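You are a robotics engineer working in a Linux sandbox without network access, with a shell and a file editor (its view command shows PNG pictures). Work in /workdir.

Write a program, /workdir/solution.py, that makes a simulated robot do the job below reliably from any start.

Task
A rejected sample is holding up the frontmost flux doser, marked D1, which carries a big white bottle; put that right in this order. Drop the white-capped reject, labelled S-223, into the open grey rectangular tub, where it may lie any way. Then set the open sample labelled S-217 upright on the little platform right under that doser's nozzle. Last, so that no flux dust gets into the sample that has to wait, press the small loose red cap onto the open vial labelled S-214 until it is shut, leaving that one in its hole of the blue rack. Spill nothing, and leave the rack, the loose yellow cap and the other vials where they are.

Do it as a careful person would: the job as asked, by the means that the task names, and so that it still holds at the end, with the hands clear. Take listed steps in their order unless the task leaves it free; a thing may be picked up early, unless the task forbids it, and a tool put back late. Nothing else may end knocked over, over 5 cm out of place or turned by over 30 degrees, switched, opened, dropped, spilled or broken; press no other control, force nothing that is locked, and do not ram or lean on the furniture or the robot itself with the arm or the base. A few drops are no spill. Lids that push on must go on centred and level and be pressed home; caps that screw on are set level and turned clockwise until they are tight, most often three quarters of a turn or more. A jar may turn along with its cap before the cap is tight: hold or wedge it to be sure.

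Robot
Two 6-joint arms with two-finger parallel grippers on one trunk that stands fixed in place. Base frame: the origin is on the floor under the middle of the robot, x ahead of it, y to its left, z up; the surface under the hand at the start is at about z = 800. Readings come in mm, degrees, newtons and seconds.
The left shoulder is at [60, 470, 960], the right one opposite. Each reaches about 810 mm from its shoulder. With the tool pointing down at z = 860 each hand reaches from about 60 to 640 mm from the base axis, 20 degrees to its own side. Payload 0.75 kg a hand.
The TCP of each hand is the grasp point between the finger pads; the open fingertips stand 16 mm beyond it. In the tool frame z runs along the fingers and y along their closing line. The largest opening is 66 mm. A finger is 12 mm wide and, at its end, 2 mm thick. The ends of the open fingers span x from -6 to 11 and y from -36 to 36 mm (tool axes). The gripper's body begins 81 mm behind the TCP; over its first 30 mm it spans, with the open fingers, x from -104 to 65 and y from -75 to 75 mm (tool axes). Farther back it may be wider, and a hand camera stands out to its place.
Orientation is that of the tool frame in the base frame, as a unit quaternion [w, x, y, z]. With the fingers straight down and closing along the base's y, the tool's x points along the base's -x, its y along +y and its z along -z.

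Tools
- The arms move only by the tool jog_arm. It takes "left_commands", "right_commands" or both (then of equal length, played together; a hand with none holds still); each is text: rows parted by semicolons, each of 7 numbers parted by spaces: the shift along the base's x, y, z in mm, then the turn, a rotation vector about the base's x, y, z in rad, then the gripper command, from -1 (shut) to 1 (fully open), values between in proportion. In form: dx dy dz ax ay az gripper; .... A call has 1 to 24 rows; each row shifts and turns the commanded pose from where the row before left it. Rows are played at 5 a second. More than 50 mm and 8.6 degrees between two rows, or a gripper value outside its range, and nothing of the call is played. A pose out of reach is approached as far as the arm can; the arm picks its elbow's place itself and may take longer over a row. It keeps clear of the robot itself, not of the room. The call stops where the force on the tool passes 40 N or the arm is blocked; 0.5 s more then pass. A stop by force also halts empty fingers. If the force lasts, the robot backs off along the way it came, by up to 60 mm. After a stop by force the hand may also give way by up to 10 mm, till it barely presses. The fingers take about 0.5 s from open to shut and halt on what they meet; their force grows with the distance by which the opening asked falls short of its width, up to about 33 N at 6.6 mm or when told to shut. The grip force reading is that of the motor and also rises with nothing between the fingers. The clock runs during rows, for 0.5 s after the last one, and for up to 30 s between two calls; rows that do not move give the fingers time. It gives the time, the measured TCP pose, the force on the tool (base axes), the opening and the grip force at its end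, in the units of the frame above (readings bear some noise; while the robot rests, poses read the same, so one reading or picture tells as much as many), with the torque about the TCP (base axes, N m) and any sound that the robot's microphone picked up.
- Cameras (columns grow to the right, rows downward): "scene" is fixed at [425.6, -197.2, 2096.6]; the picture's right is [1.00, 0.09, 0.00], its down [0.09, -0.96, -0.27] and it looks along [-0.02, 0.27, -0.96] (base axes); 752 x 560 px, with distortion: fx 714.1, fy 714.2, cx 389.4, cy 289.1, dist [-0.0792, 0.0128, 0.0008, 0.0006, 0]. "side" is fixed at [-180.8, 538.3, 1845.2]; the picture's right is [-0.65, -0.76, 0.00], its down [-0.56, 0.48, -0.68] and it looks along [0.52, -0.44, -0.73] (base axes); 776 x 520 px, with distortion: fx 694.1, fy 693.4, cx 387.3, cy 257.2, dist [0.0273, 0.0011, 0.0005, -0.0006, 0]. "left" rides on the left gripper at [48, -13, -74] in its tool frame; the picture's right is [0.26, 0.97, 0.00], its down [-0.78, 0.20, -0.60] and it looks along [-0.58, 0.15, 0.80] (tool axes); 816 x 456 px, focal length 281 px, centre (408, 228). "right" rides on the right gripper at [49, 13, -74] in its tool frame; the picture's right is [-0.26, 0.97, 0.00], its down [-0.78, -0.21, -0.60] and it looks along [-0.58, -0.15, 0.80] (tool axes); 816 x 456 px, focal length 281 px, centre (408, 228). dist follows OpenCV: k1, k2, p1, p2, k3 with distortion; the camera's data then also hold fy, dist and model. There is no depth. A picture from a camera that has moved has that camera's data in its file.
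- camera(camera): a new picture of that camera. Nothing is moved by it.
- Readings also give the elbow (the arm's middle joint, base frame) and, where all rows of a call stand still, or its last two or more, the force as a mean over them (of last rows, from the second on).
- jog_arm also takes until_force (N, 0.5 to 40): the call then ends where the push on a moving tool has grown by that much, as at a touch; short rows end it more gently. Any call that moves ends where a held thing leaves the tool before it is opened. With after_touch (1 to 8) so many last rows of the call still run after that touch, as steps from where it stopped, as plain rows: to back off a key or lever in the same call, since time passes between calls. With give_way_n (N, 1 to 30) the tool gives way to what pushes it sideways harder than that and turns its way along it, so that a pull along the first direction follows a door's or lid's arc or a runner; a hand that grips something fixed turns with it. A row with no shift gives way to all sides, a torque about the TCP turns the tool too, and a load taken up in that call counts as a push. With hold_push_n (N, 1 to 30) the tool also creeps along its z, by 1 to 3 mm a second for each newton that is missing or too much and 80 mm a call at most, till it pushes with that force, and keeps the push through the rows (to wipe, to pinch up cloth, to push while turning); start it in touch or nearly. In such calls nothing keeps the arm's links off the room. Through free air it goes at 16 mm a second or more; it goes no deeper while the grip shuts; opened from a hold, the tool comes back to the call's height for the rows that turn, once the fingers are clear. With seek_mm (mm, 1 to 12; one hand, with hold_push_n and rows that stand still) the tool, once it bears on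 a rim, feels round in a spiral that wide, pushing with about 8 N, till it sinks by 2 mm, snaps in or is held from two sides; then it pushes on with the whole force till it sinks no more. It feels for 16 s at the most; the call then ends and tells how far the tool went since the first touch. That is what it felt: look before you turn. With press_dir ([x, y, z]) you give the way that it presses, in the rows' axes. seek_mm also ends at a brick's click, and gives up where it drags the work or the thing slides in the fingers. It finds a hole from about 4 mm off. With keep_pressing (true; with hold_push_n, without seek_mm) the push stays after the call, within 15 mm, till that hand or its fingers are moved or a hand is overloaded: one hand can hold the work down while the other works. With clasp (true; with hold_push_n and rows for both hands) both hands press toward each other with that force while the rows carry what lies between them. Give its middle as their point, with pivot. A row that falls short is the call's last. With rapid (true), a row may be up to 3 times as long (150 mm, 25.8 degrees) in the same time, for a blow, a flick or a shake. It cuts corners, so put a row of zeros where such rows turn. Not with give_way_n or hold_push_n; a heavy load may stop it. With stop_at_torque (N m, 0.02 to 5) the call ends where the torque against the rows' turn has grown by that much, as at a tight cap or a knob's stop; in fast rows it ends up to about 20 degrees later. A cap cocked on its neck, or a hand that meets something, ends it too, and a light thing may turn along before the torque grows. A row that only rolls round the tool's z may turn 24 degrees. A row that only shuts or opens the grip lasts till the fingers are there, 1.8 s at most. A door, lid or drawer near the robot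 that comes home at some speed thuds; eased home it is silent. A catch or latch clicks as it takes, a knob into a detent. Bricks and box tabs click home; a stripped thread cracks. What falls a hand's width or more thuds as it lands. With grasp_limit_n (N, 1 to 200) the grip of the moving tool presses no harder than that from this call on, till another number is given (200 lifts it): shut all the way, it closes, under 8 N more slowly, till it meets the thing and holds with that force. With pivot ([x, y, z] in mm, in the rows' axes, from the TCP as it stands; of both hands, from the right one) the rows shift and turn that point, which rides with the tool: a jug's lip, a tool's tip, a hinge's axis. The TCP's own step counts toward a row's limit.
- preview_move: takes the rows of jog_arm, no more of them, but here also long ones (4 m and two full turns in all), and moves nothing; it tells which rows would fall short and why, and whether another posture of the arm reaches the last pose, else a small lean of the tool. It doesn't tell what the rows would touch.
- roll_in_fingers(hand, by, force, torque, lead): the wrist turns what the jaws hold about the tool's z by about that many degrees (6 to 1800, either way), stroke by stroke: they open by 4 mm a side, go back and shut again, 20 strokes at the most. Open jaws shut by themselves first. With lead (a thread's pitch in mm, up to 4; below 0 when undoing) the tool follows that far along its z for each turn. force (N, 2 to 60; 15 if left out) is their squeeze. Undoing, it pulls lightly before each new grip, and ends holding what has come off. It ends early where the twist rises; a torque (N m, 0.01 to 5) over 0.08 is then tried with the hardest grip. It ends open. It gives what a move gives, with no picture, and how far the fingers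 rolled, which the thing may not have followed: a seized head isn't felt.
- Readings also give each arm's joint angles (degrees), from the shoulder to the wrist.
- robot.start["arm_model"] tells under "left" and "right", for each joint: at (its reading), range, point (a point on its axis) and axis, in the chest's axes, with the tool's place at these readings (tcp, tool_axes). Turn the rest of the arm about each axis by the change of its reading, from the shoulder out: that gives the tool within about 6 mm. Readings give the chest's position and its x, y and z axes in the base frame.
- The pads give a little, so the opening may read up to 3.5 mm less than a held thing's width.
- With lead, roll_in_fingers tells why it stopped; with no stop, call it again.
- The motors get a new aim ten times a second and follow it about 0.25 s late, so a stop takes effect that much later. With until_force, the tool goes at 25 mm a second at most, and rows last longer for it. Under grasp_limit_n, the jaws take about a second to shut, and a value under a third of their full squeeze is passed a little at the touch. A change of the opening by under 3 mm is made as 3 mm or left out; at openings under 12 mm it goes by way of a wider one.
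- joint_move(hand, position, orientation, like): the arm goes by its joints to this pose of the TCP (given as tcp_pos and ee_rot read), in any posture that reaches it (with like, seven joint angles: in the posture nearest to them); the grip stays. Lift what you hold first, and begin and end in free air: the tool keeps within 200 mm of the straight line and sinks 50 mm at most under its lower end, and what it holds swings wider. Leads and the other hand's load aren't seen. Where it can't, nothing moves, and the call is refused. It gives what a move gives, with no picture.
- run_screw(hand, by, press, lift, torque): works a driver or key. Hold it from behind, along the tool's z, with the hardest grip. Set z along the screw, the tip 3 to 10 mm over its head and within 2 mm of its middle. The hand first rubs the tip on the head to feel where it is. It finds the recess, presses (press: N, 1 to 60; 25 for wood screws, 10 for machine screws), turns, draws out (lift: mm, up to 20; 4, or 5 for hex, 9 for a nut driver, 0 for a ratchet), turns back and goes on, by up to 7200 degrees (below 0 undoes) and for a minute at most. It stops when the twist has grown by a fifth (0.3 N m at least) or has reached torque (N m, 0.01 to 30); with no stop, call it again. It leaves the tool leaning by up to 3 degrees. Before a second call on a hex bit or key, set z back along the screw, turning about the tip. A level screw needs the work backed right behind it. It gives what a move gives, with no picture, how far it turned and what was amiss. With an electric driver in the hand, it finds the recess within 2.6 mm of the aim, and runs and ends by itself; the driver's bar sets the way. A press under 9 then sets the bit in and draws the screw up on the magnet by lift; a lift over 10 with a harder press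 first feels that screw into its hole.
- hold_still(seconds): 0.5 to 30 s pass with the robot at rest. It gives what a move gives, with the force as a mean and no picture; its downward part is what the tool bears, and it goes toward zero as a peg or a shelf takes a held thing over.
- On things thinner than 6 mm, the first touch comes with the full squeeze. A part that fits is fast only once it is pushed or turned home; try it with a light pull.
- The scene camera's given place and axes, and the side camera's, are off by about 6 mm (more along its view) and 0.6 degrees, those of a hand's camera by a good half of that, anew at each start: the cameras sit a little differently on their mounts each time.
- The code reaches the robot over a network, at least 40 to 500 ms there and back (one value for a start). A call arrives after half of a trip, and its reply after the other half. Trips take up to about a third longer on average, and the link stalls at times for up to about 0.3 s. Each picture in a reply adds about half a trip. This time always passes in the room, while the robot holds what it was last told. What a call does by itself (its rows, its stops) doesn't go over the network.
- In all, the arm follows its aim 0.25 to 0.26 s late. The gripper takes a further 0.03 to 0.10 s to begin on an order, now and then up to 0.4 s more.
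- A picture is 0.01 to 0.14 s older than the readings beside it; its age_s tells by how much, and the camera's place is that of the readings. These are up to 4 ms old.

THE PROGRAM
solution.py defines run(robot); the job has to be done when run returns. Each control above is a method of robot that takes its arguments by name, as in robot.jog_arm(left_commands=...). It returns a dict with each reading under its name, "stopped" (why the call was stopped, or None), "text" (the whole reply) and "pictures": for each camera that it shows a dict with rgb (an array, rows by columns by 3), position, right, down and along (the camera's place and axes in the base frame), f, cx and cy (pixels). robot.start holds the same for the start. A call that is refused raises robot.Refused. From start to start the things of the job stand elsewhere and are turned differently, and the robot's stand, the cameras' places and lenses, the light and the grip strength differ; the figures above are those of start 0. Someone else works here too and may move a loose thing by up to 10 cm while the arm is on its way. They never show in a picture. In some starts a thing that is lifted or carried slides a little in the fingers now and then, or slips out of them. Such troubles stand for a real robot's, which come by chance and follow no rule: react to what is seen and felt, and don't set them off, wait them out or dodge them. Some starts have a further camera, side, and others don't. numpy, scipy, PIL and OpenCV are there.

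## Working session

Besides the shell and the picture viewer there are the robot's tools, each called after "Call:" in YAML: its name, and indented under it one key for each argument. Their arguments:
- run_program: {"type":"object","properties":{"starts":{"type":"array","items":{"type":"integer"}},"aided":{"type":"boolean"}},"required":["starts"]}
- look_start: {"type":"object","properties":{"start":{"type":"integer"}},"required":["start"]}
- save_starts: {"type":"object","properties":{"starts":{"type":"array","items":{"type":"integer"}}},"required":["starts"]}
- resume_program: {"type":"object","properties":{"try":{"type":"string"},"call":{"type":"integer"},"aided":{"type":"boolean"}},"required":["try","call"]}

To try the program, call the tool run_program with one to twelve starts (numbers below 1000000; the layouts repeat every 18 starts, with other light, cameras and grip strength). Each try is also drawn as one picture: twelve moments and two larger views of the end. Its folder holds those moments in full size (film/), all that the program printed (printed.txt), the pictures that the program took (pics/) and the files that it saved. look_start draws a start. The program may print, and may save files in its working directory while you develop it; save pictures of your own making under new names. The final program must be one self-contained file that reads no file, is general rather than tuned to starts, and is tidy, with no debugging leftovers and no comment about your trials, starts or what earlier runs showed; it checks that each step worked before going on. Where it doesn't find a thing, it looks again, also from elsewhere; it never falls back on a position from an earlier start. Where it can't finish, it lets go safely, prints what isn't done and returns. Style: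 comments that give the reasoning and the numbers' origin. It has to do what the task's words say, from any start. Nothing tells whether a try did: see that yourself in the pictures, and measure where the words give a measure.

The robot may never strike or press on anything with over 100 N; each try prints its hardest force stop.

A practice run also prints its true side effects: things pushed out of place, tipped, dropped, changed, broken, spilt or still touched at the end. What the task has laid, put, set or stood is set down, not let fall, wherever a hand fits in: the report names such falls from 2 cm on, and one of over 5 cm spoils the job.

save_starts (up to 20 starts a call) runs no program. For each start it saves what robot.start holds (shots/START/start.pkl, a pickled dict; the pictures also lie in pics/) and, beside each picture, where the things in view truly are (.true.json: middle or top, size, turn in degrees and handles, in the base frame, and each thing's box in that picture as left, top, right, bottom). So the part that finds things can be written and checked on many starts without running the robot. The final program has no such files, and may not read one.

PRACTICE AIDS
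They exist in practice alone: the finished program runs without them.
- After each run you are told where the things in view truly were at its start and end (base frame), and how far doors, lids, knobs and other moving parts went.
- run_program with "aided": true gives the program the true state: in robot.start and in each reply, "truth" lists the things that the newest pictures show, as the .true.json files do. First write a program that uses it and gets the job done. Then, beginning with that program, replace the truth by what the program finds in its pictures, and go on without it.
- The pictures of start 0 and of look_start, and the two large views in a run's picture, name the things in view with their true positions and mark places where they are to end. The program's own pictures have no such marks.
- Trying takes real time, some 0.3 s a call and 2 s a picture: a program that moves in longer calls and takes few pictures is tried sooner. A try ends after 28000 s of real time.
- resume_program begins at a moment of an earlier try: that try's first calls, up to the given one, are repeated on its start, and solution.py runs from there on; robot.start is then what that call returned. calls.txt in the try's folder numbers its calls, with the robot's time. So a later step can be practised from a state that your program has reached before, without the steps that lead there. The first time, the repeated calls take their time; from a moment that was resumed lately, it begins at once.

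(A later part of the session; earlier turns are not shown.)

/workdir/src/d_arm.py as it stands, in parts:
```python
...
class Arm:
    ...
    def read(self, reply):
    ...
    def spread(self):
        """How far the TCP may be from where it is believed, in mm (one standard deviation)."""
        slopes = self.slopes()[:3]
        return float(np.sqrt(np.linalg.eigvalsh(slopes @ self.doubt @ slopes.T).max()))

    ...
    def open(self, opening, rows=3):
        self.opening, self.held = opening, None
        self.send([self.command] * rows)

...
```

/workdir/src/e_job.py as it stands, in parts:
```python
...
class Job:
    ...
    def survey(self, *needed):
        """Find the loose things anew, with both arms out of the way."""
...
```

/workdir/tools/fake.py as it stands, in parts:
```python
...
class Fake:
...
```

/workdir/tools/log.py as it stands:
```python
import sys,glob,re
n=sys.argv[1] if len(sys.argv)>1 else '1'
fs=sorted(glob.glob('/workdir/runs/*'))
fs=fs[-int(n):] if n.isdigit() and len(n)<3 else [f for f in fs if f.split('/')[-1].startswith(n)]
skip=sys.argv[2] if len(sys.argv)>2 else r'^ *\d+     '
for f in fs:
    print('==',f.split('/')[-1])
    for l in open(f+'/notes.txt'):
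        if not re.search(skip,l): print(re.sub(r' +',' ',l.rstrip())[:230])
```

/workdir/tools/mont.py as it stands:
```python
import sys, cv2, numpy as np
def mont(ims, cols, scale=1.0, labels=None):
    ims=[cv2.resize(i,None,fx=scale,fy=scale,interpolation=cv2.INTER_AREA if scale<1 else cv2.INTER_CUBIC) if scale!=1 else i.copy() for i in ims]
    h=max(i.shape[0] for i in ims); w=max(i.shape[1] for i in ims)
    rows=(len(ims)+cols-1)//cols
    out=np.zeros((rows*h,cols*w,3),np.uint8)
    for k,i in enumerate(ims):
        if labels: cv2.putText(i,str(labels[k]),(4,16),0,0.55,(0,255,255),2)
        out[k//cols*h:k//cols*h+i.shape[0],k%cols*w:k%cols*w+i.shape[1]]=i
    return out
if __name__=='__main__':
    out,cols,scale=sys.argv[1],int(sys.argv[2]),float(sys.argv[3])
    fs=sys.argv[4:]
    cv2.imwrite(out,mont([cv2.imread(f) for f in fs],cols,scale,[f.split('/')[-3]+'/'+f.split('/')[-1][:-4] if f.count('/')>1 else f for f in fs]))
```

```bash
cd /workdir && cat src/e_job.py | sed -n 291,560p; cat src/z_debug.py; cat tools/sh.sh; cat tools/fake.py; cat tools/dev.py; cat tools/build.py
```

```text
        arm = self.left
        grasp, _, above = plan
        arm.open(56, 1)
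        arm.travel(self.room, aimed(self.sample, grasp[3], max(grasp[4], 50), [0, 0, 90]))
        self.sight(arm, rim_outline, self.sample, 0.6, "S-217")
        arm.slide(above)
        self.sight(arm, rim_outline, self.sample, 0.4, "S-217")
        arm.way_out = [above]
        arm.slide(grasp)
        arm.settle(1.5, 4)
        arm.grasp("S-217", at_height(self.sample, BENCH_Z), 2 * VIAL_R, VIAL_H)
        del self.room.boxes["sample"]
        self.back_out(arm)

    def fetch_sample(self):
        """Take S-217 from the side, as the doser needs. Where the tub or the panel is in the way
        of that, first move it to a free spot with a grasp from above."""
        for _ in range(3):
            self.survey("the tub", "S-217")
            free, plan = self.vial_grasp(self.sample, SIDE_PITCH, 35)
            note("side plan", free, plan[0])  # DBG
            if free > 18:
                return self.take_sample(plan)
            free, plan = max((self.vial_grasp(self.sample, pitch) for pitch in (90, 75, 60)), key=lambda g: min(g[0], 15))
            note("steep plan", free, plan[0])  # DBG
            if free < 0:
                break
            self.take_sample(plan)
            self.gauge(self.left, self.look(self.left), rim_outline, [(12, 10)], 0.8)
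            self.set_down(self.left, lambda spot: self.vial_grasp(spot + UP * VIAL_H, SIDE_PITCH, 45)[0] > 40)
        raise Stuck("there is no room to take S-217")

    def seat_sample(self):
        """The vial has to pass between the cup's edge and the nozzle, with 6 mm to spare above and
        below, and then down into a bore that is 3 mm wider on each side."""
        arm, held, seat = self.left, self.left.held, self.machine.origin + UP * SEAT_Z
        azimuth = self.doser_azimuth(48, held.pitch)

        def over_seat(height, back=0.0):
            return held.upright(seat + UP * height - heading(azimuth) * back, azimuth)

        def foot_from_seat():
            self.gauge(arm, self.fix_on_doser(0.25, needed=False), rim_outline, [(8, 5), (22, 25)], 0.7)
            note("  miss", arm.in_room(held.foot) - seat, truly(arm, "sample vial", seat))  # DBG
            return arm.in_room(held.foot) - seat

        arm.travel(self.room, over_seat(21, 70))
        self.fix_on_doser(0.35, extra=15)
        for _ in range(8):
            arm.slide(over_seat(21, 45), 8)
            arm.way_out = []
            if abs(foot_from_seat()[2] - 21) > 4:
                continue
            if not 10 < held.pitch < 31:  # beyond that the hand meets the barrel, or the arm the mixer
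                self.set_down(arm)
                raise Again("S-217 has turned in the fingers")
            arm.way_out = [over_seat(21, 45), over_seat(21)]
            # Stopping just short lets the joints go on in the same direction, which keeps them exact.
            arm.slide(over_seat(21, 1.5), 8)
            if np.hypot(*foot_from_seat()[:2]) > 4.5:
                continue
            arm.follow(np.r_[between(arm.here, over_seat(17), 1.5, 1), eased(over_seat(17), over_seat(-4), 4)], touch=True)
            if foot_from_seat()[2] < 5:
                break
            arm.slide(over_seat(20), 6)  # it stands on the cup's edge
        else:
            raise Again("S-217 does not go into the cup")
        arm.relax()
        arm.open(50, 4)
        self.sample_is_set = True
        arm.way_out = [shifted(arm.here, UP * 4 - heading(azimuth) * 55)]
        self.back_out(arm)
        return self.fix_on_doser(0.3)

    def set_sample(self):
        if self.sample_is_set:
            picture = self.view_doser()
        else:
            if not self.left.held:
                self.fetch_sample()
            picture = self.seat_sample()
        if not self.stands_in_cup(picture, rim_outline, VIAL_H, 0.55):
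            raise Again("S-217 is not seen under the nozzle")

    # --- step 3: the cap ---

    def take_cap(self):
        arm = self.right
        options = grid(np.arange(-60, 91, 5), [CAP_PITCH, 78, 90])
        plans = [[aimed(at_height(self.cap, BENCH_Z + up), azimuth, pitch, FINGERTIP) for up in (2, 22, 70)] for azimuth, pitch in options]
        awkward = np.abs(options[:, 0] - bearing(self.cap - arm.link.shoulder)) * 0.05 + (options[:, 1] - CAP_PITCH) * 2
        free, (grasp, hover, view) = arm.best(self.room, plans, ["bench"], awkward, gap=56)
        note("cap plan", free, grasp)  # DBG
        if free < -5:
            raise Stuck("there is no room to take the red cap")
        arm.open(56, 1)
        arm.travel(self.room, view)
        self.sight(arm, cap_outline, self.cap, 0.7, "the red cap")
        arm.slide(hover)
        self.sight(arm, cap_outline, self.cap, 0.7, "the red cap")
        arm.way_out = [view]
        arm.slide(shifted(grasp, UP * 5), 6)
        arm.settle(1.2)
        # The cap is only 8 mm high, so the fingertips go down onto the bench. Then the push is
        # taken off them, so that they can slide shut.
        arm.slide(shifted(grasp, -UP * 4), 4, touch=True)
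        arm.send([arm.q + 0.3 * arm.resting(arm.q) + 0.7 * arm.lag(arm.q, np.array([1, 0, 0, 1, 0, 1])) * [0, 1, 1, 0, 1, 0]] * 2)
        self.sight(arm, cap_outline, self.cap, 0.7, "the red cap")
        arm.grasp("the red cap", at_height(self.cap, BENCH_Z), 2 * CAP_R, CAP_H)
        note("  cap in hand", arm.held.top, "F", arm.force)  # DBG
        self.back_out(arm)

    def rack_azimuth(self, pitch):
        """Diagonally to the rack's rows the fingers pass between the neighbouring vials."""
        options = self.machine.yaw + np.array([45, 35, 55, 25, 0, -45, 90])
        plans = [[aimed(self.waiting + UP * up, azimuth, pitch, FINGERTIP) for up in (55, -5)] for azimuth in options]
        free, plan = self.right.best(self.room, plans, ["rack"], np.arange(len(options)) * 2, gap=46)
        note("rack plan", free, plan[1])  # DBG
        if free < 5:
            raise Stuck("S-214 is out of reach")
        return plan[0, 3]

    def fix_on_rack(self):
        """One rim could be taken for its neighbour, 42 mm on, but the pattern of them all cannot."""
        arm = self.right
        arm.travel(self.room, aimed(self.waiting + UP * 85, self.rack_azimuth(CAP_PITCH), CAP_PITCH, FINGERTIP))
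        self.sight(arm, lambda eye: rims_outline(eye, self.rims - self.waiting), self.waiting, 0.6, "the rack", extra=20)

    def lay_cap_on(self):
        """Let the cap go just over the rim. From up to 2.5 mm off it drops into place by itself."""
        arm, held, rim = self.right, self.right.held, self.waiting
        azimuth = self.rack_azimuth(held.pitch)

        def over_rim(height):
            return held.upright(rim + UP * height, azimuth)

        arm.travel(self.room, over_rim(45))
        self.sight(arm, rim_outline, rim, 0.6, "S-214")
        arm.way_out = [arm.pose]
        arm.slide(over_rim(25), 6)
        picture = self.sight(arm, rim_outline, rim, 0.4, "S-214")
        before = held.foot
        self.gauge(arm, picture, cap_outline, [(6, 10), (12, 25)], 0.7)
        note("  cap gauge", truly(arm, "vial cap", rim))  # DBG
        # Along the line of sight the picture tells no more than the grasp did, unless the cap has slid.
        if np.linalg.norm(held.foot - before) < 3.5:
            held.foot = held.foot + (before - held.foot) * [0.5, 0, 0.5]
        aim = np.zeros(3)
        for _ in range(5):
            arm.slide(shifted(over_rim(5), aim), 6)
            arm.settle(0.8, 4, tries=4)
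            note(" settled", truly(arm, "vial cap", rim), truly(arm, "sample vial", rim))  # DBG
            arm.slide(shifted(over_rim(-4), aim), 3, touch=True)
            miss = arm.in_room(held.foot) - rim
            note(" down", miss, truly(arm, "vial cap", rim), truly(arm, "sample vial", rim))  # DBG
            if np.hypot(miss[0], miss[1]) < 1.7 and miss[2] < 1.5:
                break
            aim -= 0.7 * (miss + UP * 2)
        arm.open(44, 4)
        self.cap_is_on = True
        arm.slide(over_rim(25))

    def see_cap_on(self):
        """(whether it lies level and centred, the middle of its top) of the cap on S-214."""
        expected = self.waiting + UP * (CAP_LID + 0.5)
        picture = self.look(self.right)
        share, top = locate(picture, cap_outline, expected, 6)
        note("  cap lies", share, top - expected, truly(self.right, "vial cap", expected))  # DBG
        if share > 0.78 and apart(top, expected) < 3.5 and abs(top[2] - expected[2]) < 2.5:
            return True, top
        caps = [cap for cap, size in picture.blobs("red", 0.28, expected[2]) if size > 25 and apart(cap, expected) < 15]
        if not caps:
            self.cap_is_on = False
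            raise Again("the cap has not stayed on S-214")
        return False, caps[0]

    def press_cap(self):
        """Press the cap's middle with the shut fingertips; it snaps home at about 22 N."""
        arm, rim = self.right, self.waiting
        azimuth, pitch = arm.pose[3:]

        def over(point, place=FINGER_EDGE):
            return aimed(point, azimuth, pitch, place)

        for most in (30, 36, 36, None):
            level, top = self.see_cap_on()
            arm.way_out = [over(rim + UP * 55)]
            if not level:  # pressing would push it into the vial's mouth, so take it off to lay it anew
                arm.open(50)
                arm.slide(over(at_height(top, rim[2] - 3), FINGERTIP), 4)
                arm.grasp("the red cap", top - UP * CAP_H, 2 * CAP_R, CAP_H)
                self.cap_is_on = arm.snapped = False
                raise Again("the cap lies askew")
            if arm.snapped:
                return
            if most:
                arm.open(0)
                arm.slide(over(top + UP * 5), 6)
                arm.settle(1.2, 4, tries=4)
                arm.slide(over(top - UP * 3), 3, touch=True)
                arm.press(FINGER_EDGE, most)
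                arm.slide(over(rim + UP * 28))
                arm.open(50)
        raise Stuck("the cap does not snap on")

    def shut_waiting(self):
        arm = self.right
        if arm.held:
            self.survey("S-214")
        else:
            self.survey("S-214", "the red cap")
            arm.open(56, 1)
            self.fix_on_rack()
            if not self.cap_is_on:
                self.take_cap()
        if arm.held:
            self.lay_cap_on()
        else:
            arm.slide(aimed(self.waiting + UP * 28, *arm.pose[3:], FINGER_EDGE))
        self.press_cap()

    # --- the whole ---

    def attempt(self, step):
        for _ in range(ATTEMPTS):
            try:
                return step()
            except Again as trouble:
                reason = str(trouble)
                note("AGAIN", reason, self.left.gap, self.right.gap)  # DBG
        raise Stuck(reason)

    def withdraw(self, arm):
        """Stand down what the hand still holds, and take it out of the way."""
        if arm.held:
            self.set_down(arm)
        self.park(arm)


def run(robot):
    job = Job(robot)
    job.left.anchor()
    job.right.anchor()
    steps = [("drop S-223 into the tub", job.remove_reject), ("set S-217 under D1's nozzle", job.set_sample),
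             ("shut S-214 with the red cap", job.shut_waiting)]
    try:
        while steps:
            job.attempt(steps[0][1])
            del steps[0]
        print("Done.")
    except (Stuck, robot.Refused) as trouble:
        print("Stopped: %s. Not done: %s." % (trouble, "; ".join(name for name, _ in steps)))
    for arm in (job.left, job.right):
        try:
            job.attempt(lambda: job.withdraw(arm))
        except (Stuck, robot.Refused) as trouble:
            print("The %s arm stays where it is: %s." % (arm.hand, trouble))


import pickle, sys
np.set_printoptions(precision=1, suppress=True, linewidth=220)
_n = [0, 0.0, {}, 0]
def note(*a):
    with open('notes.txt', 'a') as f:
        print("%3.0f" % _n[1], *[("%.2f" % x) if isinstance(x, float) else x for x in a], file=f)
def keep(p, arm=None, yaw=None):
    _n[0] += 1
    f = sys._getframe(1); names = []
    while f and len(names) < 8:
        names.append(f.f_code.co_name); f = f.f_back
    tag = [n for n in names if n not in ('look', 'fix_on_doser', 'views', 'sight', 'foot_from_seat')][0]
    d = dict(jpg=cv2.imencode('.png', p.rgb)[1], position=p.pos, right=p.axes[:, 0], down=p.axes[:, 1], along=p.axes[:, 2], f=p.focal[0], fy=p.focal[1], cx=p.centre[0], cy=p.centre[1], dist=p.dist, yaw=yaw)
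    if arm is not None: d.update(tcp=arm.tcp, axes=arm.axes, gap=arm.gap, errors=arm.errors, q=arm.q, held=arm.held and (arm.held.foot, arm.held.axis), hand=arm.hand, pose=arm.pose, truth=arm.reply.get('truth'))
    pickle.dump(d, open('k%03d_%s.pkl' % (_n[0], tag), 'wb'))
    note('  picture', _n[0], tag)
def truly(arm, name, near):
    T = [t for t in arm.reply.get('truth') or [] if t['name'] == name]
    if T:
        t = min(T, key=lambda t: apart(t['centre'], near))
        return name, t['centre'], t['tilt']
    return ''
def trace(arm, reply):
    _n[1] = reply['time_s']; _n[3] += 1
    for l in reply['text'].splitlines():
        if 'heard' in l: note('  !!', l)
    for t in reply.get('truth') or []:
        if t['name'] in ('reject tub', 'small vial rack', 'rejected sample vial'):
            old = _n[2].get(t['name'])
            if old is not None and np.linalg.norm(np.subtract(old, t['centre'])) > 3 and not (t['name'][:8] == 'rejected' and arm.opening == 0): note('  truth moved', t['name'], old, t['centre'], t['tilt'])
            _n[2][t['name']] = t['centre']
python3 /workdir/tools/log.py "$1" "${2:-turn|fix|fing|trim|picture|follow|  press}" | sed "s/'vial cap', //g; s/'sample vial', //g; s/'rejected sample vial', //g; s/'reject tub', //g; s/\.0,/,/g; s/\.0\]/]/g" | cut -c1-${3:-150}
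exec(open('/workdir/tools/dev.py').read())
import solution
solution.keep=lambda *a,**k:None
class Fake:
    def __init__(s,n): s.start=start(n)
    def camera(s,camera): return s.start
import sys,time,glob,pickle,os; sys.path.insert(0,'/workdir/tools'); sys.path.insert(0,'/workdir')
from common import *
from solution import *
def kept(f):
    d=pickle.load(open(f,'rb')); d['rgb']=cv2.imdecode(d['jpg'],1); return Picture(d),d
def shown(p,gamma=.7): return ((p.rgb[...,::-1]/255.)**gamma*255).astype(np.uint8).copy()
def draw(p,items,k=1,box=None,gamma=.7):
    im=shown(p,gamma); x0=y0=0
    if box: x0,y0,x1,y1=box; im=im[y0:y1,x0:x1]
    im=cv2.resize(im,None,fx=k,fy=k,interpolation=cv2.INTER_CUBIC)
    for j,pts in enumerate(items):
        for u in p.project(pts).reshape(-1,2):
            c=((u-[x0,y0]+.5)*k-.5)
            if np.abs(c).max()<5000: cv2.circle(im,tuple((c*16).astype(int)),16,[(0,0,255),(255,0,255),(0,255,255),(255,128,0)][j%4],-1,cv2.LINE_AA,4)
    return im
def last(n=1): return sorted(glob.glob('/workdir/runs/*'))[-n]
import glob,sys,re
final='final' in sys.argv
fs=sorted(glob.glob('/workdir/src/[a-y]_*.py'))+([] if final else sorted(glob.glob('/workdir/src/z_*.py')))
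t=''.join(open(f).read() for f in fs)
if final: t=''.join(l for l in t.splitlines(True) if '# DBG' not in l)
open('/workdir/solution.py','w').write(t)
```

```bash
cd /workdir && python3 tools/build.py && cat tools/common.py | head -40 && mkdir -p /tmp/w && cd /tmp/w && cat > /tmp/smoke.py <<'E'
exec(open('/workdir/tools/fake.py').read())
solution.note=lambda *a:None
for n in range(0,18):
    t=time.time()
    j=Job(Fake(n))
    j.park=lambda a:None
    try:
        j.survey("the tub","S-217","S-214","the red cap")
    except Exception as e:
        print(n,'EXC',repr(e)); continue
    print(n,'%.1f'%(time.time()-t),j.tub,j.sample,j.cap,j.waiting,len(j.rims),j.left.spread())
E
python3 /tmp/smoke.py
```

```text
import sys, cv2, numpy as np, pickle, json, glob
from scipy.spatial.transform import Rotation as Rot
sys.path.insert(0,'/workdir/tools')
from mont import mont
from crop import proj, truth, crop
np.set_printoptions(precision=1,suppress=True,linewidth=180)
def start(s): return pickle.load(open(f'/workdir/shots/{s}/start.pkl','rb'))
def D(s): return np.array([t for t in truth(s) if t['name']=='first doser stand'][0]['top'])*[1,1,0]
def ray(p,uv):
    uv=np.atleast_2d(np.array(uv,float))
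    K=np.array([[p['f'],0,p['cx']],[0,p.get('fy',p['f']),p['cy']],[0,0,1]])
    n=cv2.undistortPoints(uv[:,None],K,np.array(p.get('dist',np.zeros(5)),float))[:,0]
    return n[:,:1]*np.array(p['right'])+n[:,1:]*np.array(p['down'])+np.array(p['along'])
def onz(p,uv,z):
    r=ray(p,uv); o=np.array(p['position']); return o+r*((z-o[2])/r[:,2:])
def ortho(p,z,x0,x1,y0,y1,res=1.0):
    xs=np.arange(x1,x0,-res);ys=np.arange(y1,y0,-res)
    Y,X=np.meshgrid(ys,xs)
    uv=proj(p,np.c_[X.ravel(),Y.ravel(),np.full(X.size,z)]).astype(np.float32).reshape(X.shape+(2,))
    return cv2.remap(p['rgb'],uv[...,0],uv[...,1],cv2.INTER_CUBIC)
0 1.7 [365.7 122.9 912. ] [335.5 207.5 862. ] [357.  -84.5 807.8] [ 506.3 -153.3  866. ] 3 12.941964124546793
1 1.9 [352.5 203.9 912. ] [456.8 309.1 862. ] [338.7  45.5 807.8] [549.6 -59.5 866. ] 3 12.978756815255403
2 1.5 [421.2 351.8 912. ] [426.3 268.2 862. ] [395.9  84.2 807.8] [462.8 -17.9 866. ] 3 12.965395256295734
3 1.4 [348.4 -94.4 912. ] [400.2  47.2 862. ] [ 350.9 -195.6  807.8] [ 546.9 -298.1  866. ] 3 13.190390963256808
4 1.4 [447.4 -78.4 912. ] [360.8 141.  862. ] [ 355.2 -116.9  807.8] [ 476.6 -219.9  866. ] 3 13.188724957343753
5 2.0 [399.  113.9 912. ] [321.2 206.9 862. ] [359.  -72.2 807.8] [ 419.8 -175.6  866. ] 3 12.987920173241228
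6 1.1 [430.2  59.2 912. ] [342.  172.6 862. ] [370.4 -80.5 807.8] [ 449.9 -183.3  866. ] 3 13.187198685222496
7 1.1 [301.   86.1 912. ] [421.4 105.7 862. ] [ 340.7 -169.7  807.8] [ 452.5 -273.8  866. ] 3 13.188902386123775
8 1.3 [268.6  68.3 912. ] [434.8 197.6 862. ] [351.8 -65.3 807.8] [ 470.7 -169.2  866. ] 3 12.947269589582824
9 1.0 [385.9  37.5 912. ] [300.4 184.7 862. ] [354.8 -63.8 807.8] [ 427.  -167.3  866. ] 3 13.193241316170212
10 1.4 [411.3  75.8 912. ] [388.2 170.9 862. ] [407.8 -15.5 807.8] [ 486.6 -117.8  866. ] 3 13.189180224017163
11 1.8 [445.7  73.3 912. ] [373.7 238.7 862. ] [351.1 -11.6 807.8] [ 433.9 -114.2  866. ] 3 12.953353880256532
12 1.2 [228.4 208.  912. ] [343.9 198.3 862. ] [346.2 -48.9 807.8] [ 414.3 -150.7  866. ] 3 13.186123108813069
13 2.3 [355.5  -4.3 912. ] [418.1 114.8 862. ] [ 350.4 -158.3  807.8] [ 555.  -260.7  866. ] 3 13.193005851392703
14 2.6 [277.7 -98.1 912. ] [376.9  20.9 862. ] [ 355.  -163.8  807.8] [ 433.9 -266.6  866. ] 3 13.19141540869661
15 1.2 [358.1  -5.2 912. ] [287.6  80.  862. ] [348.6 -74.5 807.8] [ 549.6 -177.7  866. ] 3 13.19053918061393
16 1.3 [460.7  21.  912. ] [334.3  55.2 862. ] [404.7 -70.5 807.8] [ 515.5 -172.6  866. ] 3 13.188124097691016
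17 2.9 [307.4 -43.1 912. ] [365.   84.3 862. ] [ 363.9 -176.8  807.8] [ 472.6 -270.2  866. ] 3 13.192700360031155
```

Call:
run_program:
  starts: [22669,27338,26004]
  aided: true

```text
start 22669: the program ran to its end; ended at 254 s after 112 calls; force stops 0; side effects: none; picture: runs/021_start22669/film.png
truly, at the start (base frame, mm): rejected sample vial middle [706.0, 220.0, 1026.0], turned -90.0 degrees; reject tub middle [308.0, 85.0, 856.0], turned 179.0 degrees; sample vial middle [426.0, 106.0, 831.0], turned 147.0 degrees; first doser stand top [706.0, 220.0, 995.0], turned -90.0 degrees; sample vial middle [463.0, -272.0, 835.0], turned -90.0 degrees; front mixer cup middle [482.0, 333.0, 1206.0], turned to 0.0 degrees (shut 0.0, open 360.0); front clamp shoe middle [471.0, 353.0, 1273.0], slid to -0.0 (shut 0.0, open 4.0); front mixer clamp middle [471.0, 334.0, 1268.0], turned to 0.0 degrees (shut 0.0, open 155.0); vial cap middle [350.0, -170.0, 804.0], turned -90.0 degrees
truly, at the end (base frame, mm): rejected sample vial middle [305.0, 83.0, 835.0], turned -135.0 degrees; reject tub middle [308.0, 85.0, 856.0], turned 179.0 degrees; sample vial middle [705.0, 219.0, 1026.0], turned -144.0 degrees; first doser stand top [706.0, 220.0, 995.0], turned -90.0 degrees; sample vial middle [463.0, -271.0, 835.0], turned -90.0 degrees; front clamp shoe middle [471.0, 353.0, 1273.0], slid to -0.0 (shut 0.0, open 4.0); front mixer cup middle [482.0, 333.0, 1206.0], turned to 0.0 degrees (shut 0.0, open 360.0); front mixer clamp middle [471.0, 334.0, 1268.0], turned to 0.0 degrees (shut 0.0, open 155.0); jar lid middle [477.0, -490.0, 859.0], turned -90.0 degrees; vial cap middle [350.0, -400.0, 804.0], turned -90.0 degrees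; jar lid middle [477.0, -575.0, 859.0], turned -90.0 degrees; vial cap middle [463.0, -356.0, 865.0], turned -90.0 degrees; iron ore jar middle [477.0, -490.0, 831.0], turned -90.0 degrees; limestone jar middle [477.0, -575.0, 831.0], turned -90.0 degrees; dosed sample vial middle [463.0, -356.0, 835.0], turned -90.0 degrees; vial cap middle [463.0, -271.0, 865.0], turned -24.0 degrees
truly, parts that move: front mixer cup turns from 0 (shut) to 360 (open) degrees: 0 at the start, 0 to 0 on the way, 0 at the end; front clamp shoe slides from 0 (shut) to 4 (open) mm: -0 at the start, -0 to -0 on the way, -0 at the end; front mixer clamp turns from 0 (shut) to 155 (open) degrees: 0 at the start, 0 to 0 on the way, 0 at the end; reset switch turns from 0 (shut) to 60 (open) degrees: 60 at the start, 60 to 60 on the way, 60 at the end; main switch turns from 0 (shut) to 90 (open) degrees: 90 at the start, 90 to 90 on the way, 90 at the end; extraction switch turns from 0 (shut) to 60 (open) degrees: 60 at the start, 60 to 60 on the way, 60 at the end; doser dial turns from 0 (shut) to 135 (open) degrees: 0 at the start, 0 to 0 on the way, 0 at the end; grams dial turns from 0 (shut) to 100 (open) degrees: 0 at the start, 0 to 0 on the way, 0 at the end
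Done.

start 27338: the program ran to its end; ended at 315 s after 117 calls; force stops 0; side effects: none; picture: runs/021_start27338/film.png
truly, at the start (base frame, mm): rejected sample vial middle [706.0, 220.0, 1026.0], turned -90.0 degrees; reject tub middle [274.0, -103.0, 856.0], turned -4.0 degrees; sample vial middle [372.0, 17.0, 831.0], turned -88.0 degrees; first doser stand top [706.0, 220.0, 995.0], turned -90.0 degrees; sample vial middle [431.0, -272.0, 835.0], turned -90.0 degrees; front mixer cup middle [482.0, 333.0, 1206.0], turned to 0.0 degrees (shut 0.0, open 360.0); front mixer clamp middle [471.0, 334.0, 1268.0], turned to 0.0 degrees (shut 0.0, open 155.0); vial cap middle [431.0, -356.0, 865.0], turned -90.0 degrees; vial cap middle [350.0, -170.0, 804.0], turned -90.0 degrees; rear mixer button middle [529.0, -174.0, 856.0], slid to -0.0 (shut 0.0, open 4.0); blank vial middle [473.0, -272.0, 835.0], turned -90.0 degrees; front mixer button middle [529.0, -126.0, 856.0], slid to -0.0 (shut 0.0, open 4.0); dosed sample vial middle [431.0, -356.0, 835.0], turned -90.0 degrees; blank vial middle [473.0, -314.0, 835.0], turned -90.0 degrees; dose button middle [529.0, -78.0, 856.0], slid to -0.0 (shut 0.0, open 4.0); small vial rack middle [452.0, -335.0, 821.0], turned -90.0 degrees
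truly, at the end (base frame, mm): rejected sample vial middle [281.0, -106.0, 835.0], turned 147.0 degrees; reject tub middle [274.0, -103.0, 856.0], turned -4.0 degrees; sample vial middle [705.0, 218.0, 1026.0], turned 13.0 degrees; first doser stand top [706.0, 220.0, 995.0], turned -90.0 degrees; sample vial middle [432.0, -270.0, 835.0], turned -91.0 degrees; front mixer cup middle [482.0, 333.0, 1206.0], turned to 0.0 degrees (shut 0.0, open 360.0); front mixer clamp middle [471.0, 334.0, 1268.0], turned to 0.0 degrees (shut 0.0, open 155.0); jar lid middle [445.0, -490.0, 859.0], turned -90.0 degrees; jar lid middle [445.0, -575.0, 859.0], turned -90.0 degrees; vial cap middle [431.0, -356.0, 865.0], turned -90.0 degrees; vial cap middle [350.0, -400.0, 804.0], turned -90.0 degrees; iron ore jar middle [445.0, -490.0, 831.0], turned -90.0 degrees; limestone jar middle [445.0, -575.0, 831.0], turned -90.0 degrees; dosed sample vial middle [431.0, -356.0, 835.0], turned -90.0 degrees; vial cap middle [432.0, -270.0, 865.0], turned -136.0 degrees; small vial rack middle [452.0, -335.0, 821.0], turned -90.0 degrees
truly, parts that move: front mixer cup turns from 0 (shut) to 360 (open) degrees: 0 at the start, 0 to 0 on the way, 0 at the end; front mixer clamp turns from 0 (shut) to 155 (open) degrees: 0 at the start, 0 to 0 on the way, 0 at the end; rear mixer button slides from 0 (shut) to 4 (open) mm: -0 at the start, -0 to -0 on the way, -0 at the end; front mixer button slides from 0 (shut) to 4 (open) mm: -0 at the start, -0 to -0 on the way, -0 at the end; dose button slides from 0 (shut) to 4 (open) mm: -0 at the start, -0 to -0 on the way, -0 at the end; reset switch turns from 0 (shut) to 60 (open) degrees: 60 at the start, 60 to 60 on the way, 60 at the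 end; main switch turns from 0 (shut) to 90 (open) degrees: 90 at the start, 90 to 90 on the way, 90 at the end; extraction switch turns from 0 (shut) to 60 (open) degrees: 60 at the start, 60 to 60 on the way, 60 at the end
Done.

start 26004: the program ran to its end; ended at 232 s after 113 calls; force stops 0; side effects: none; picture: runs/021_start26004/film.png
truly, at the start (base frame, mm): rejected sample vial middle [706.0, 320.0, 1026.0], turned -90.0 degrees; reject tub middle [235.0, 190.0, 856.0], turned -91.0 degrees; sample vial middle [350.0, 179.0, 831.0], turned -144.0 degrees; first doser stand top [706.0, 320.0, 995.0], turned -90.0 degrees; sample vial middle [419.0, -172.0, 835.0], turned -90.0 degrees; front mixer cup middle [481.0, 433.0, 1206.0], turned to 0.0 degrees (shut 0.0, open 360.0); front mixer clamp middle [471.0, 434.0, 1268.0], turned to 0.0 degrees (shut 0.0, open 155.0); front clamp shoe middle [471.0, 453.0, 1273.0], slid to -0.0 (shut 0.0, open 4.0); jar lid middle [433.0, -475.0, 859.0], turned -90.0 degrees; jar lid middle [433.0, -390.0, 859.0], turned -90.0 degrees; limestone jar middle [433.0, -475.0, 831.0], turned -90.0 degrees; iron ore jar middle [433.0, -390.0, 831.0], turned -90.0 degrees; vial cap middle [419.0, -256.0, 865.0], turned -90.0 degrees; vial cap middle [350.0, -300.0, 804.0], turned -90.0 degrees; dosed sample vial middle [419.0, -256.0, 835.0], turned -90.0 degrees; sample spoon middle [468.0, -565.0, 807.0], turned 0.0 degrees
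truly, at the end (base frame, mm): rejected sample vial middle [247.0, 184.0, 835.0], turned -112.0 degrees; reject tub middle [235.0, 190.0, 856.0], turned -91.0 degrees; sample vial middle [706.0, 320.0, 1026.0], turned -16.0 degrees; first doser stand top [706.0, 320.0, 995.0], turned -90.0 degrees; sample vial middle [418.0, -172.0, 835.0], turned -89.0 degrees; front mixer cup middle [481.0, 433.0, 1206.0], turned to 0.0 degrees (shut 0.0, open 360.0); front clamp shoe middle [471.0, 453.0, 1273.0], slid to -0.0 (shut 0.0, open 4.0); front mixer clamp middle [471.0, 434.0, 1268.0], turned to 0.0 degrees (shut 0.0, open 155.0); jar lid middle [433.0, -475.0, 859.0], turned -90.0 degrees; jar lid middle [433.0, -390.0, 859.0], turned -90.0 degrees; limestone jar middle [433.0, -475.0, 831.0], turned -90.0 degrees; iron ore jar middle [433.0, -390.0, 831.0], turned -90.0 degrees; sponge middle [448.0, -650.0, 816.0]; vial cap middle [350.0, -300.0, 804.0], turned -90.0 degrees; vial cap middle [419.0, -256.0, 865.0], turned -90.0 degrees; sample spoon middle [468.0, -565.0, 807.0], turned 0.0 degrees
truly, parts that move: front mixer cup turns from 0 (shut) to 360 (open) degrees: 0 at the start, 0 to 0 on the way, 0 at the end; front mixer clamp turns from 0 (shut) to 155 (open) degrees: 0 at the start, 0 to 0 on the way, 0 at the end; front clamp shoe slides from 0 (shut) to 4 (open) mm: -0 at the start, -0 to -0 on the way, -0 at the end; main switch turns from 0 (shut) to 90 (open) degrees: 90 at the start, 90 to 90 on the way, 90 at the end; reset switch turns from 0 (shut) to 60 (open) degrees: 60 at the start, 60 to 60 on the way, 60 at the end; extraction switch turns from 0 (shut) to 60 (open) degrees: 60 at the start, 60 to 60 on the way, 60 at the end; doser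 dial turns from 0 (shut) to 135 (open) degrees: 0 at the start, 0 to 0 on the way, 0 at the end; grams dial turns from 0 (shut) to 100 (open) degrees: 0 at the start, 0 to 0 on the way, 0 at the end
Done.
```

```bash
cd /workdir && bash tools/sh.sh 021 | head -170
```

```text
== 021_start22669
 10 survey: missing [] tub [305.7 84.6 912. ] -3.00 sample [426.3 105.7 862. ] cap [ 350.1 -173.9 807.8] waiting [ 463.4 -277.6 866. ]
 20 sight D1 0.87 [-12.7 -2.8 -4.4] reach 57
 20 doser plan 29.87 [ 706.4 214.8 1035. 19.8 25. ]
 23 sight D1 0.89 [1. 0.7 0.4] reach 9
 23 in cup 1.00 [-2.6 -1.3 -0.8]
 26 sight D1 0.69 [0.4 0.4 0.3] reach 10
 36 sight D1 0.65 [ 1.1 0.3 -0.4] reach 7
 36 lifted 0.85 18.90 [32.1 0.1 21.4] ([705, 220, 1044], 0)
 39 tub plan 68.00 [ 266.5 9.2 1007. -27.5 90. ]
 44 sight the tub 0.74 [ 5.1 -3.1 -3. ] reach 19
 49 peek 0.40 [-5.1 5.8 7.2]
 53 low ([315, 79, 937], 17) ([308, 85, 856], 0)
 55 truth moved rejected sample vial [315, 79, 937] [305, 84, 835] 0
 63 survey: missing [] tub [305.7 84.6 912. ] -3.00 sample [426.8 105.2 862. ] cap [ 350.2 -173.9 807.8] waiting [ 463.7 -278. 866. ]
 63 side plan 17.50 [425.4 108.9 848. -70. 25. ]
 63 steep plan 17.74 [426.8 105.2 848. 50. 90. ]
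 74 sight S-217 1.00 [-1.2 -1. 4.2] reach 20
 77 sight S-217 1.00 [ 0.4 0.2 -0.6] reach 8
 86 gauge 0.92 top [-0.6 0.1 -1.6] lean 0.48
 86 set down [390.3 217.5 845.2 90. 89.5]
109 survey: missing [] tub [305.7 84.6 912. ] -3.00 sample [391.2 219.3 862. ] cap [ 350.2 -174.1 807.8] waiting [ 463.5 -277.6 866. ]
109 side plan 37.09 [387.3 220. 848. -10. 25. ]
116 sight S-217 0.98 [ 1.9 -0.5 -0.1] reach 16
120 sight S-217 0.84 [ 0.9 0.2 -0.6] reach 15
130 doser plan 29.42 [ 706.4 214.8 1043. 19.8 24.7]
135 sight D1 0.85 [-7.7 1.6 0.2] reach 26
138 sight D1 0.72 [-0.2 0.1 -0.1] reach 7
138 gauge 0.86 top [ 0.7 0.1 -1.2] lean -0.24
138 miss [-43.9 -15.1 19.9] ([660, 204, 1046], 0)
141 sight D1 0.66 [ 1.2 0.6 -0. ] reach 10
141 gauge 0.86 top [ 0.8 -0.4 -1. ] lean -0.35
141 miss [-4.4 -1.1 19.8] ([702, 219, 1046], 0)
145 sight D1 0.77 [-1. -0.4 0.3] reach 9
145 gauge 0.82 top [-0.6 0.2 0.8] lean 0.20
145 miss [-42.5 -12.1 21.2] ([663, 208, 1047], 1)
149 sight D1 0.63 [ 1.4 0.5 -0.3] reach 9
149 gauge 0.84 top [-0.6 0.1 -0.9] lean -0.48
149 miss [-3.2 -0.9 20.2] ([702, 219, 1046], 0)
154 sight D1 0.68 [0.1 0. 0.1] reach 7
154 gauge 0.90 top [ 0.1 0.1 -0.1] lean 0.15
154 miss [-1. -0.4 0.7] ([705, 220, 1026], 1)
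160 sight D1 0.92 [-1.5 -0.3 0.4] reach 10
160 in cup 0.85 [-1. -0.9 -0.1]
181 survey: missing [] tub [305.7 84.6 912. ] -3.00 sample [ 339.6 -381. 862. ] cap [ 350.1 -174. 807.8] waiting [ 463.8 -277.9 866. ]
183 rack plan 55.63 [ 461.9 -279.8 877.4 44.8 65. ]
187 sight the rack 0.98 [3.6 4. 0.5] reach 50
187 cap plan 68.00 [ 347.5 -174. 818.4 0. 65. ]
195 sight the red cap 1.00 [ 0.3 -2.5 1.3] reach 16
198 sight the red cap 1.00 [ 0.7 -0. -1. ] reach 8
204 sight the red cap 1.00 [ 0.4 -0.2 -1. ] reach 7
207 cap in hand [ 2. 0. 12.] F [ 2. 3.5 -0.1]
210 rack plan 46.65 [ 461.8 -279.9 877.4 44.8 64.6]
214 sight S-214 0.96 [-1.9 2.9 0.9] reach 16
217 sight S-214 0.67 [-0.6 -0.5 0.7] reach 7
217 gauge 0.81 top [0.8 0.3 0.5] lean 0.77
217 cap gauge ([462, -272, 894], 1)
220 settled ([462, -273, 877], 1) ([463, -272, 835], 0)
222 down [ 1.1 -0. -1.8] ([463, -273, 870], 2) ([464, -272, 835], 2)
227 cap lies 0.92 [0.7 0.7 0.5] ([463, -272, 866], 0)
241 !! heard: snap
247 cap lies 0.92 [ 0.2 1.2 -0.6] ([463, -271, 865], 0)
== 021_start26004
 6 survey: missing [] tub [238.7 188. 912. ] 87.00 sample [352.6 177.5 862. ] cap [352.7 -69.4 807.8] waiting [ 419.6 -171.3 866. ]
 15 sight D1 0.97 [-19.6 -2.5 -9.5] reach 56
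 15 doser plan 52.96 [ 707.2 316.3 1035. 24.5 25. ]
 17 sight D1 0.95 [0.7 1.1 0.5] reach 9
 17 in cup 1.00 [-1.3 -0.6 -0.3]
 20 sight D1 0.70 [0.9 1.3 0.6] reach 9
 33 sight D1 0.64 [0.8 0. 0.7] reach 7
 33 lifted 0.78 20.76 [34.3 1.2 20.6] ([703, 321, 1046], 0)
 36 tub plan 68.00 [ 242.3 103.1 1007. 2.4 90. ]
 42 sight the tub 0.78 [-0.3 1.8 -1.5] reach 19
 46 peek 0.47 [0.6 0.8 0.6]
 51 low ([243, 189, 932], 15) ([235, 190, 856], 0)
 52 truth moved rejected sample vial [243, 189, 932] [247, 184, 835] 0
 59 survey: missing [] tub [238.7 188. 912. ] 87.00 sample [352.6 177.5 862. ] cap [352.7 -69.5 807.8] waiting [ 419.6 -171.3 866. ]
 59 side plan 26.63 [ 353.3 181.4 848. -100. 25. ]
 67 sight S-217 0.99 [2.6 0.6 2.5] reach 20
 71 sight S-217 0.82 [ 0.4 -1. -1.3] reach 14
 83 doser plan 54.67 [ 707.2 316.3 1043. 24.5 25.1]
 92 sight D1 0.88 [-4.1 -3. -0.1] reach 26
 95 sight D1 0.72 [0.1 0.3 0.1] reach 7
 95 gauge 0.86 top [ 0.7 0.1 -0.2] lean 1.70
 95 miss [-43.2 -21. 18.7] ([662, 298, 1045], 2)
 98 sight D1 0.46 [ 1.2 1.1 -0.1] reach 8
 98 gauge 0.90 top [-0.2 0.3 0.1] lean -0.03
 98 miss [-3. -2.4 19.7] ([702, 317, 1045], 1)
102 sight D1 0.74 [ 0.5 0.1 -0.8] reach 7
102 gauge 0.89 top [ 0.1 -0.1 0.3] lean 0.49
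102 miss [0.4 0.6 0.7] ([705, 320, 1026], 0)
108 sight D1 0.92 [-1.5 -1.2 1.1] reach 9
108 in cup 0.85 [1. 0.8 0.2]
116 survey: missing ['S-217'] tub [239.7 189. 912. ] 88.00 sample [352.6 177.5 862. ] cap [352.7 -69.3 807.8] waiting [ 419.6 -171.6 866. ]
118 rack plan 60.37 [ 417.7 -173.5 877.4 44.5 65. ]
123 sight the rack 0.89 [-4.4 5.5 1.1] reach 50
123 cap plan 42.57 [350.2 -70.3 818.4 20. 65. ]
128 sight the red cap 1.00 [-3.1 -0.3 0.3] reach 16
131 sight the red cap 1.00 [ 0.1 -0. -1.5] reach 8
136 sight the red cap 1.00 [ 0.8 0. -1.1] reach 7
139 cap in hand [ 3. 0. 12.] F [ 1.4 3.7 -0.5]
142 rack plan 57.50 [ 417.6 -173.5 877.4 44.5 64.8]
146 sight S-214 0.92 [2.1 0.6 0.5] reach 16
148 sight S-214 0.64 [-0.1 0.1 0.5] reach 7
148 gauge 0.84 top [ 0.7 -0.7 6.3] lean -2.68
148 cap gauge ([419, -173, 893], 1)
165 settled ([417, -172, 878], 2) ([419, -172, 835], 0)
167 down [ 0.6 0.4 -2.9] ([417, -173, 870], 1) ([419, -172, 835], 1)
171 cap lies 0.77 [-4.7 -1.5 4.8] ([416, -173, 869], 10)
179 AGAIN the cap lies askew 49.90 35.60
188 survey: missing ['S-217', 'the red cap'] tub [238.7 188. 912. ] 87.00 sample [352.6 177.5 862. ] cap [352.7 -69.3 807.8] waiting [ 420.1 -172.3 86
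188 rack plan 60.10 [ 418.7 -173.7 877.5 44.5 67.4]
196 sight S-214 0.96 [-0.3 0.4 -0.4] reach 8
198 sight S-214 0.78 [ 0. -0.3 0.3] reach 7
198 gauge 0.70 top [-2.5 -1.1 -2.5] lean -1.35
198 cap gauge ([418, -173, 899], 3)
201 settled ([417, -173, 877], 2) ([419, -173, 835], 0)
203 down [ 0.3 0.2 -2.7] ([417, -173, 870], 2) ([419, -172, 835], 0)
207 cap lies 0.88 [-1.9 0.4 0.4] ([417, -172, 866], 0)
220 !! heard: snap
225 cap lies 0.85 [-1.1 0.8 -0.8] ([418, -172, 865], 0)
== 021_start27338
 10 survey: missing [] tub [266.9 -99.1 912. ] 178.00 sample [364.3 21.1 862. ] cap [ 343.5 -165.6 807.8] waiting [ 424.2 -267.9 866. ]
 24 sight D1 0.90 [ 5.1 0.8 -1.6] reach 57
 24 doser plan 31.46 [ 695.8 223.1 1035. 20.1 25. ]
 28 sight D1 0.89 [0.8 1.2 0.6] reach 10
 28 in cup 0.97 [-2.1 -0.9 -0.6]
 32 sight D1 0.71 [ 0.3 0.5 -0.2] reach 10
 39 sight D1 0.64 [1.4 0.4 0. ] reach 8
 39 lifted 0.94 17.88 [32.6 0.8 20.9] ([706, 220, 1043], 0)
 44 tub plan 68.00 [ 186.1 -68. 1005.6 -100. 80. ]
 49 sight the tub 0.65 [ 4.3 -2.8 -3.3] reach 20
 55 peek 0.50 [-0.8 1.5 2.8]
 60 low ([272, -113, 938], 17) ([274, -103, 856], 0)
 62 truth moved rejected sample vial [272, -113, 938] [281, -106, 835] 49
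 73 survey: missing [] tub [267.9 -99.1 912. ] 175.00 sample [364.3 21.1 862. ] cap [ 343.7 -165.7 807.8] waiting [ 424.2 -267.8 866. ]
 73 side plan 54.38 [363.6 25. 848. -80. 25. ]
 83 sight S-217 0.97 [-0.5 1.4 3.4] reach 18
 88 sight S-217 0.96 [ 0.4 -0.6 -0.5] reach 15
107 doser plan 31.50 [ 695.8 223.1 1043. 20.1 24.8]
118 sight D1 0.74 [-4.3 -0.5 0.5] reach 26
122 sight D1 0.77 [0.1 0.2 0. ] reach 7
122 gauge 0.79 top [ 2.1 -0.5 -2.5] lean -0.82
122 miss [-43.9 -16.2 18.9] ([662, 204, 1046], 0)
126 sight D1 0.42 [1.2 0.2 0.1] reach 10
126 gauge 0.84 top [-1.8 0.7 1.7] lean 0.55
126 miss [-1.6 1.4 20.2] ([704, 221, 1046], 1)
132 sight D1 0.68 [ 0.4 0.5 -0.2] reach 8
132 gauge 0.83 top [-0.7 0.3 0.4] lean 0.13
132 miss [-0.6 -0.9 0.9] ([705, 219, 1026], 1)
140 sight D1 0.95 [-1.6 -0.9 0.3] reach 10
140 in cup 0.73 [-1. -1.4 0.1]
161 survey: missing ['S-217'] tub [267.9 -99.1 912. ] 175.00 sample [364.3 21.1 862. ] cap [ 343.7 -165.7 807.8] waiting [ 424.1 -267.7 866. ]
165 rack plan 60.37 [ 422.2 -269.6 877.4 45.1 65. ]
170 sight the rack 1.00 [-0.3 7.6 -1.2] reach 49
170 cap plan 16.18 [ 343.7 -168.4 818.4 90. 65. ]
178 sight the red cap 1.00 [-1.6 -2.2 -1. ] reach 14
182 sight the red cap 1.00 [ 0.3 -0.5 -0.6] reach 8
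197 sight the red cap 0.99 [-0.1 0.3 -0.4] reach 7
201 cap in hand [ 2.1 -0. 11.1] F [ 2.8 1.4 -0.5]
205 rack plan 58.61 [ 422.1 -269.7 877.4 45.1 64.7]
209 sight S-214 0.96 [0.3 1.4 1.4] reach 16
213 sight S-214 0.73 [ 0.3 -0.5 -0.2] reach 7
213 gauge 0.83 top [ 1.8 -0.1 -0.7] lean 1.16
213 cap gauge ([429, -273, 895], 1)
216 settled ([431, -273, 875], 1) ([431, -272, 835], 0)
219 down [ 1.3 1.9 -0.3] ([432, -270, 870], 2) ([432, -271, 835], 2)
229 settled ([430, -274, 874], 1) ([432, -271, 835], 0)
232 down [ 0.8 -0.6 -1. ] ([431, -273, 870], 2) ([433, -271, 835], 1)
236 cap lies 0.75 [-2.2 -2.5 4.7] ([431, -273, 869], 9)
```

```bash
cd /workdir && bash tools/sh.sh 021_start27338 | tail -22; ls runs/021_start26004/
```

```text
205 rack plan 58.61 [ 422.1 -269.7 877.4 45.1 64.7]
209 sight S-214 0.96 [0.3 1.4 1.4] reach 16
213 sight S-214 0.73 [ 0.3 -0.5 -0.2] reach 7
213 gauge 0.83 top [ 1.8 -0.1 -0.7] lean 1.16
213 cap gauge ([429, -273, 895], 1)
216 settled ([431, -273, 875], 1) ([431, -272, 835], 0)
219 down [ 1.3 1.9 -0.3] ([432, -270, 870], 2) ([432, -271, 835], 2)
229 settled ([430, -274, 874], 1) ([432, -271, 835], 0)
232 down [ 0.8 -0.6 -1. ] ([431, -273, 870], 2) ([433, -271, 835], 1)
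236 cap lies 0.75 [-2.2 -2.5 4.7] ([431, -273, 869], 9)
246 AGAIN the cap lies askew 49.90 35.50
254 survey: missing ['the red cap'] tub [267.9 -99.1 912. ] 175.00 sample [ 342.3 -377. 862. ] cap [ 343.7 -165.7 807.8] waiting [ 424.8 -266.5 866. ]
254 rack plan 54.97 [ 422.5 -268.7 877.3 45.1 63.3]
263 sight S-214 0.97 [ 0.1 -0.1 0.2] reach 8
266 sight S-214 0.89 [-0.2 0.1 -0.2] reach 7
266 gauge 0.95 top [-2.1 -0. -3.2] lean -8.92
266 cap gauge ([432, -271, 901], 10)
279 settled ([431, -271, 876], 1) ([432, -271, 835], 0)
281 down [ 0.3 0.5 -5.2] ([431, -271, 866], 1) ([432, -271, 835], 0)
286 cap lies 0.96 [-0.7 0.2 1.3] ([431, -271, 866], 0)
300 !! heard: snap
306 cap lies 0.90 [ 0.3 0.6 -0.2] ([432, -270, 865], 0)
calls.txt
film
film.png
k001_survey.pkl
k002_view_doser.pkl
k003_take_reject.pkl
k004_take_reject.pkl
k005_take_reject.pkl
k006_drop_reject.pkl
k007_drop_reject.pkl
k008_survey.pkl
k009_take_sample.pkl
k010_take_sample.pkl
k011_seat_sample.pkl
k012_seat_sample.pkl
k013_seat_sample.pkl
k014_seat_sample.pkl
k015_seat_sample.pkl
k016_survey.pkl
k017_fix_on_rack.pkl
k018_take_cap.pkl
k019_take_cap.pkl
k020_take_cap.pkl
k021_lay_cap_on.pkl
k022_lay_cap_on.pkl
k023_see_cap_on.pkl
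k024_survey.pkl
k025_lay_cap_on.pkl
k026_lay_cap_on.pkl
k027_see_cap_on.pkl
k028_see_cap_on.pkl
notes.txt
pics
printed.txt
solution.py
```

```bash
cd /workdir && ls old; grep -l seek_mm runs/*/solution.py old/* -r 2>/dev/null | head; grep -h "seek_mm" runs/*/calls.txt | head -5 | cut -c1-300; ls runs | tr '\n' ' '
```

```text
e_job_proto.py
src_v1
y_main_proto1.py
z_probe_cap.py
z_probe_tip.py
002_start9 003_start9 006_start9 007_start9 008_start9 009_start9 010_start9 011_start9 012_start9 013_start11 013_start3 013_start9 014_start3 015_start9 016_start60 016_start61 016_start62 017_start63 017_start64 017_start65 017_start66 017_start67 017_start68 018_start73 018_start74 018_start75 018_start76 018_start77 018_start78 018_start80 018_start82 019_start18000 019_start18667 019_start19334 019_start20001 019_start20668 019_start21335 019_start22002 019_start22669 019_start23336 019_start26004 019_start27338 019_start28005 020_start18667 020_start27338 021_start22669 021_start26004 021_start27338 
```

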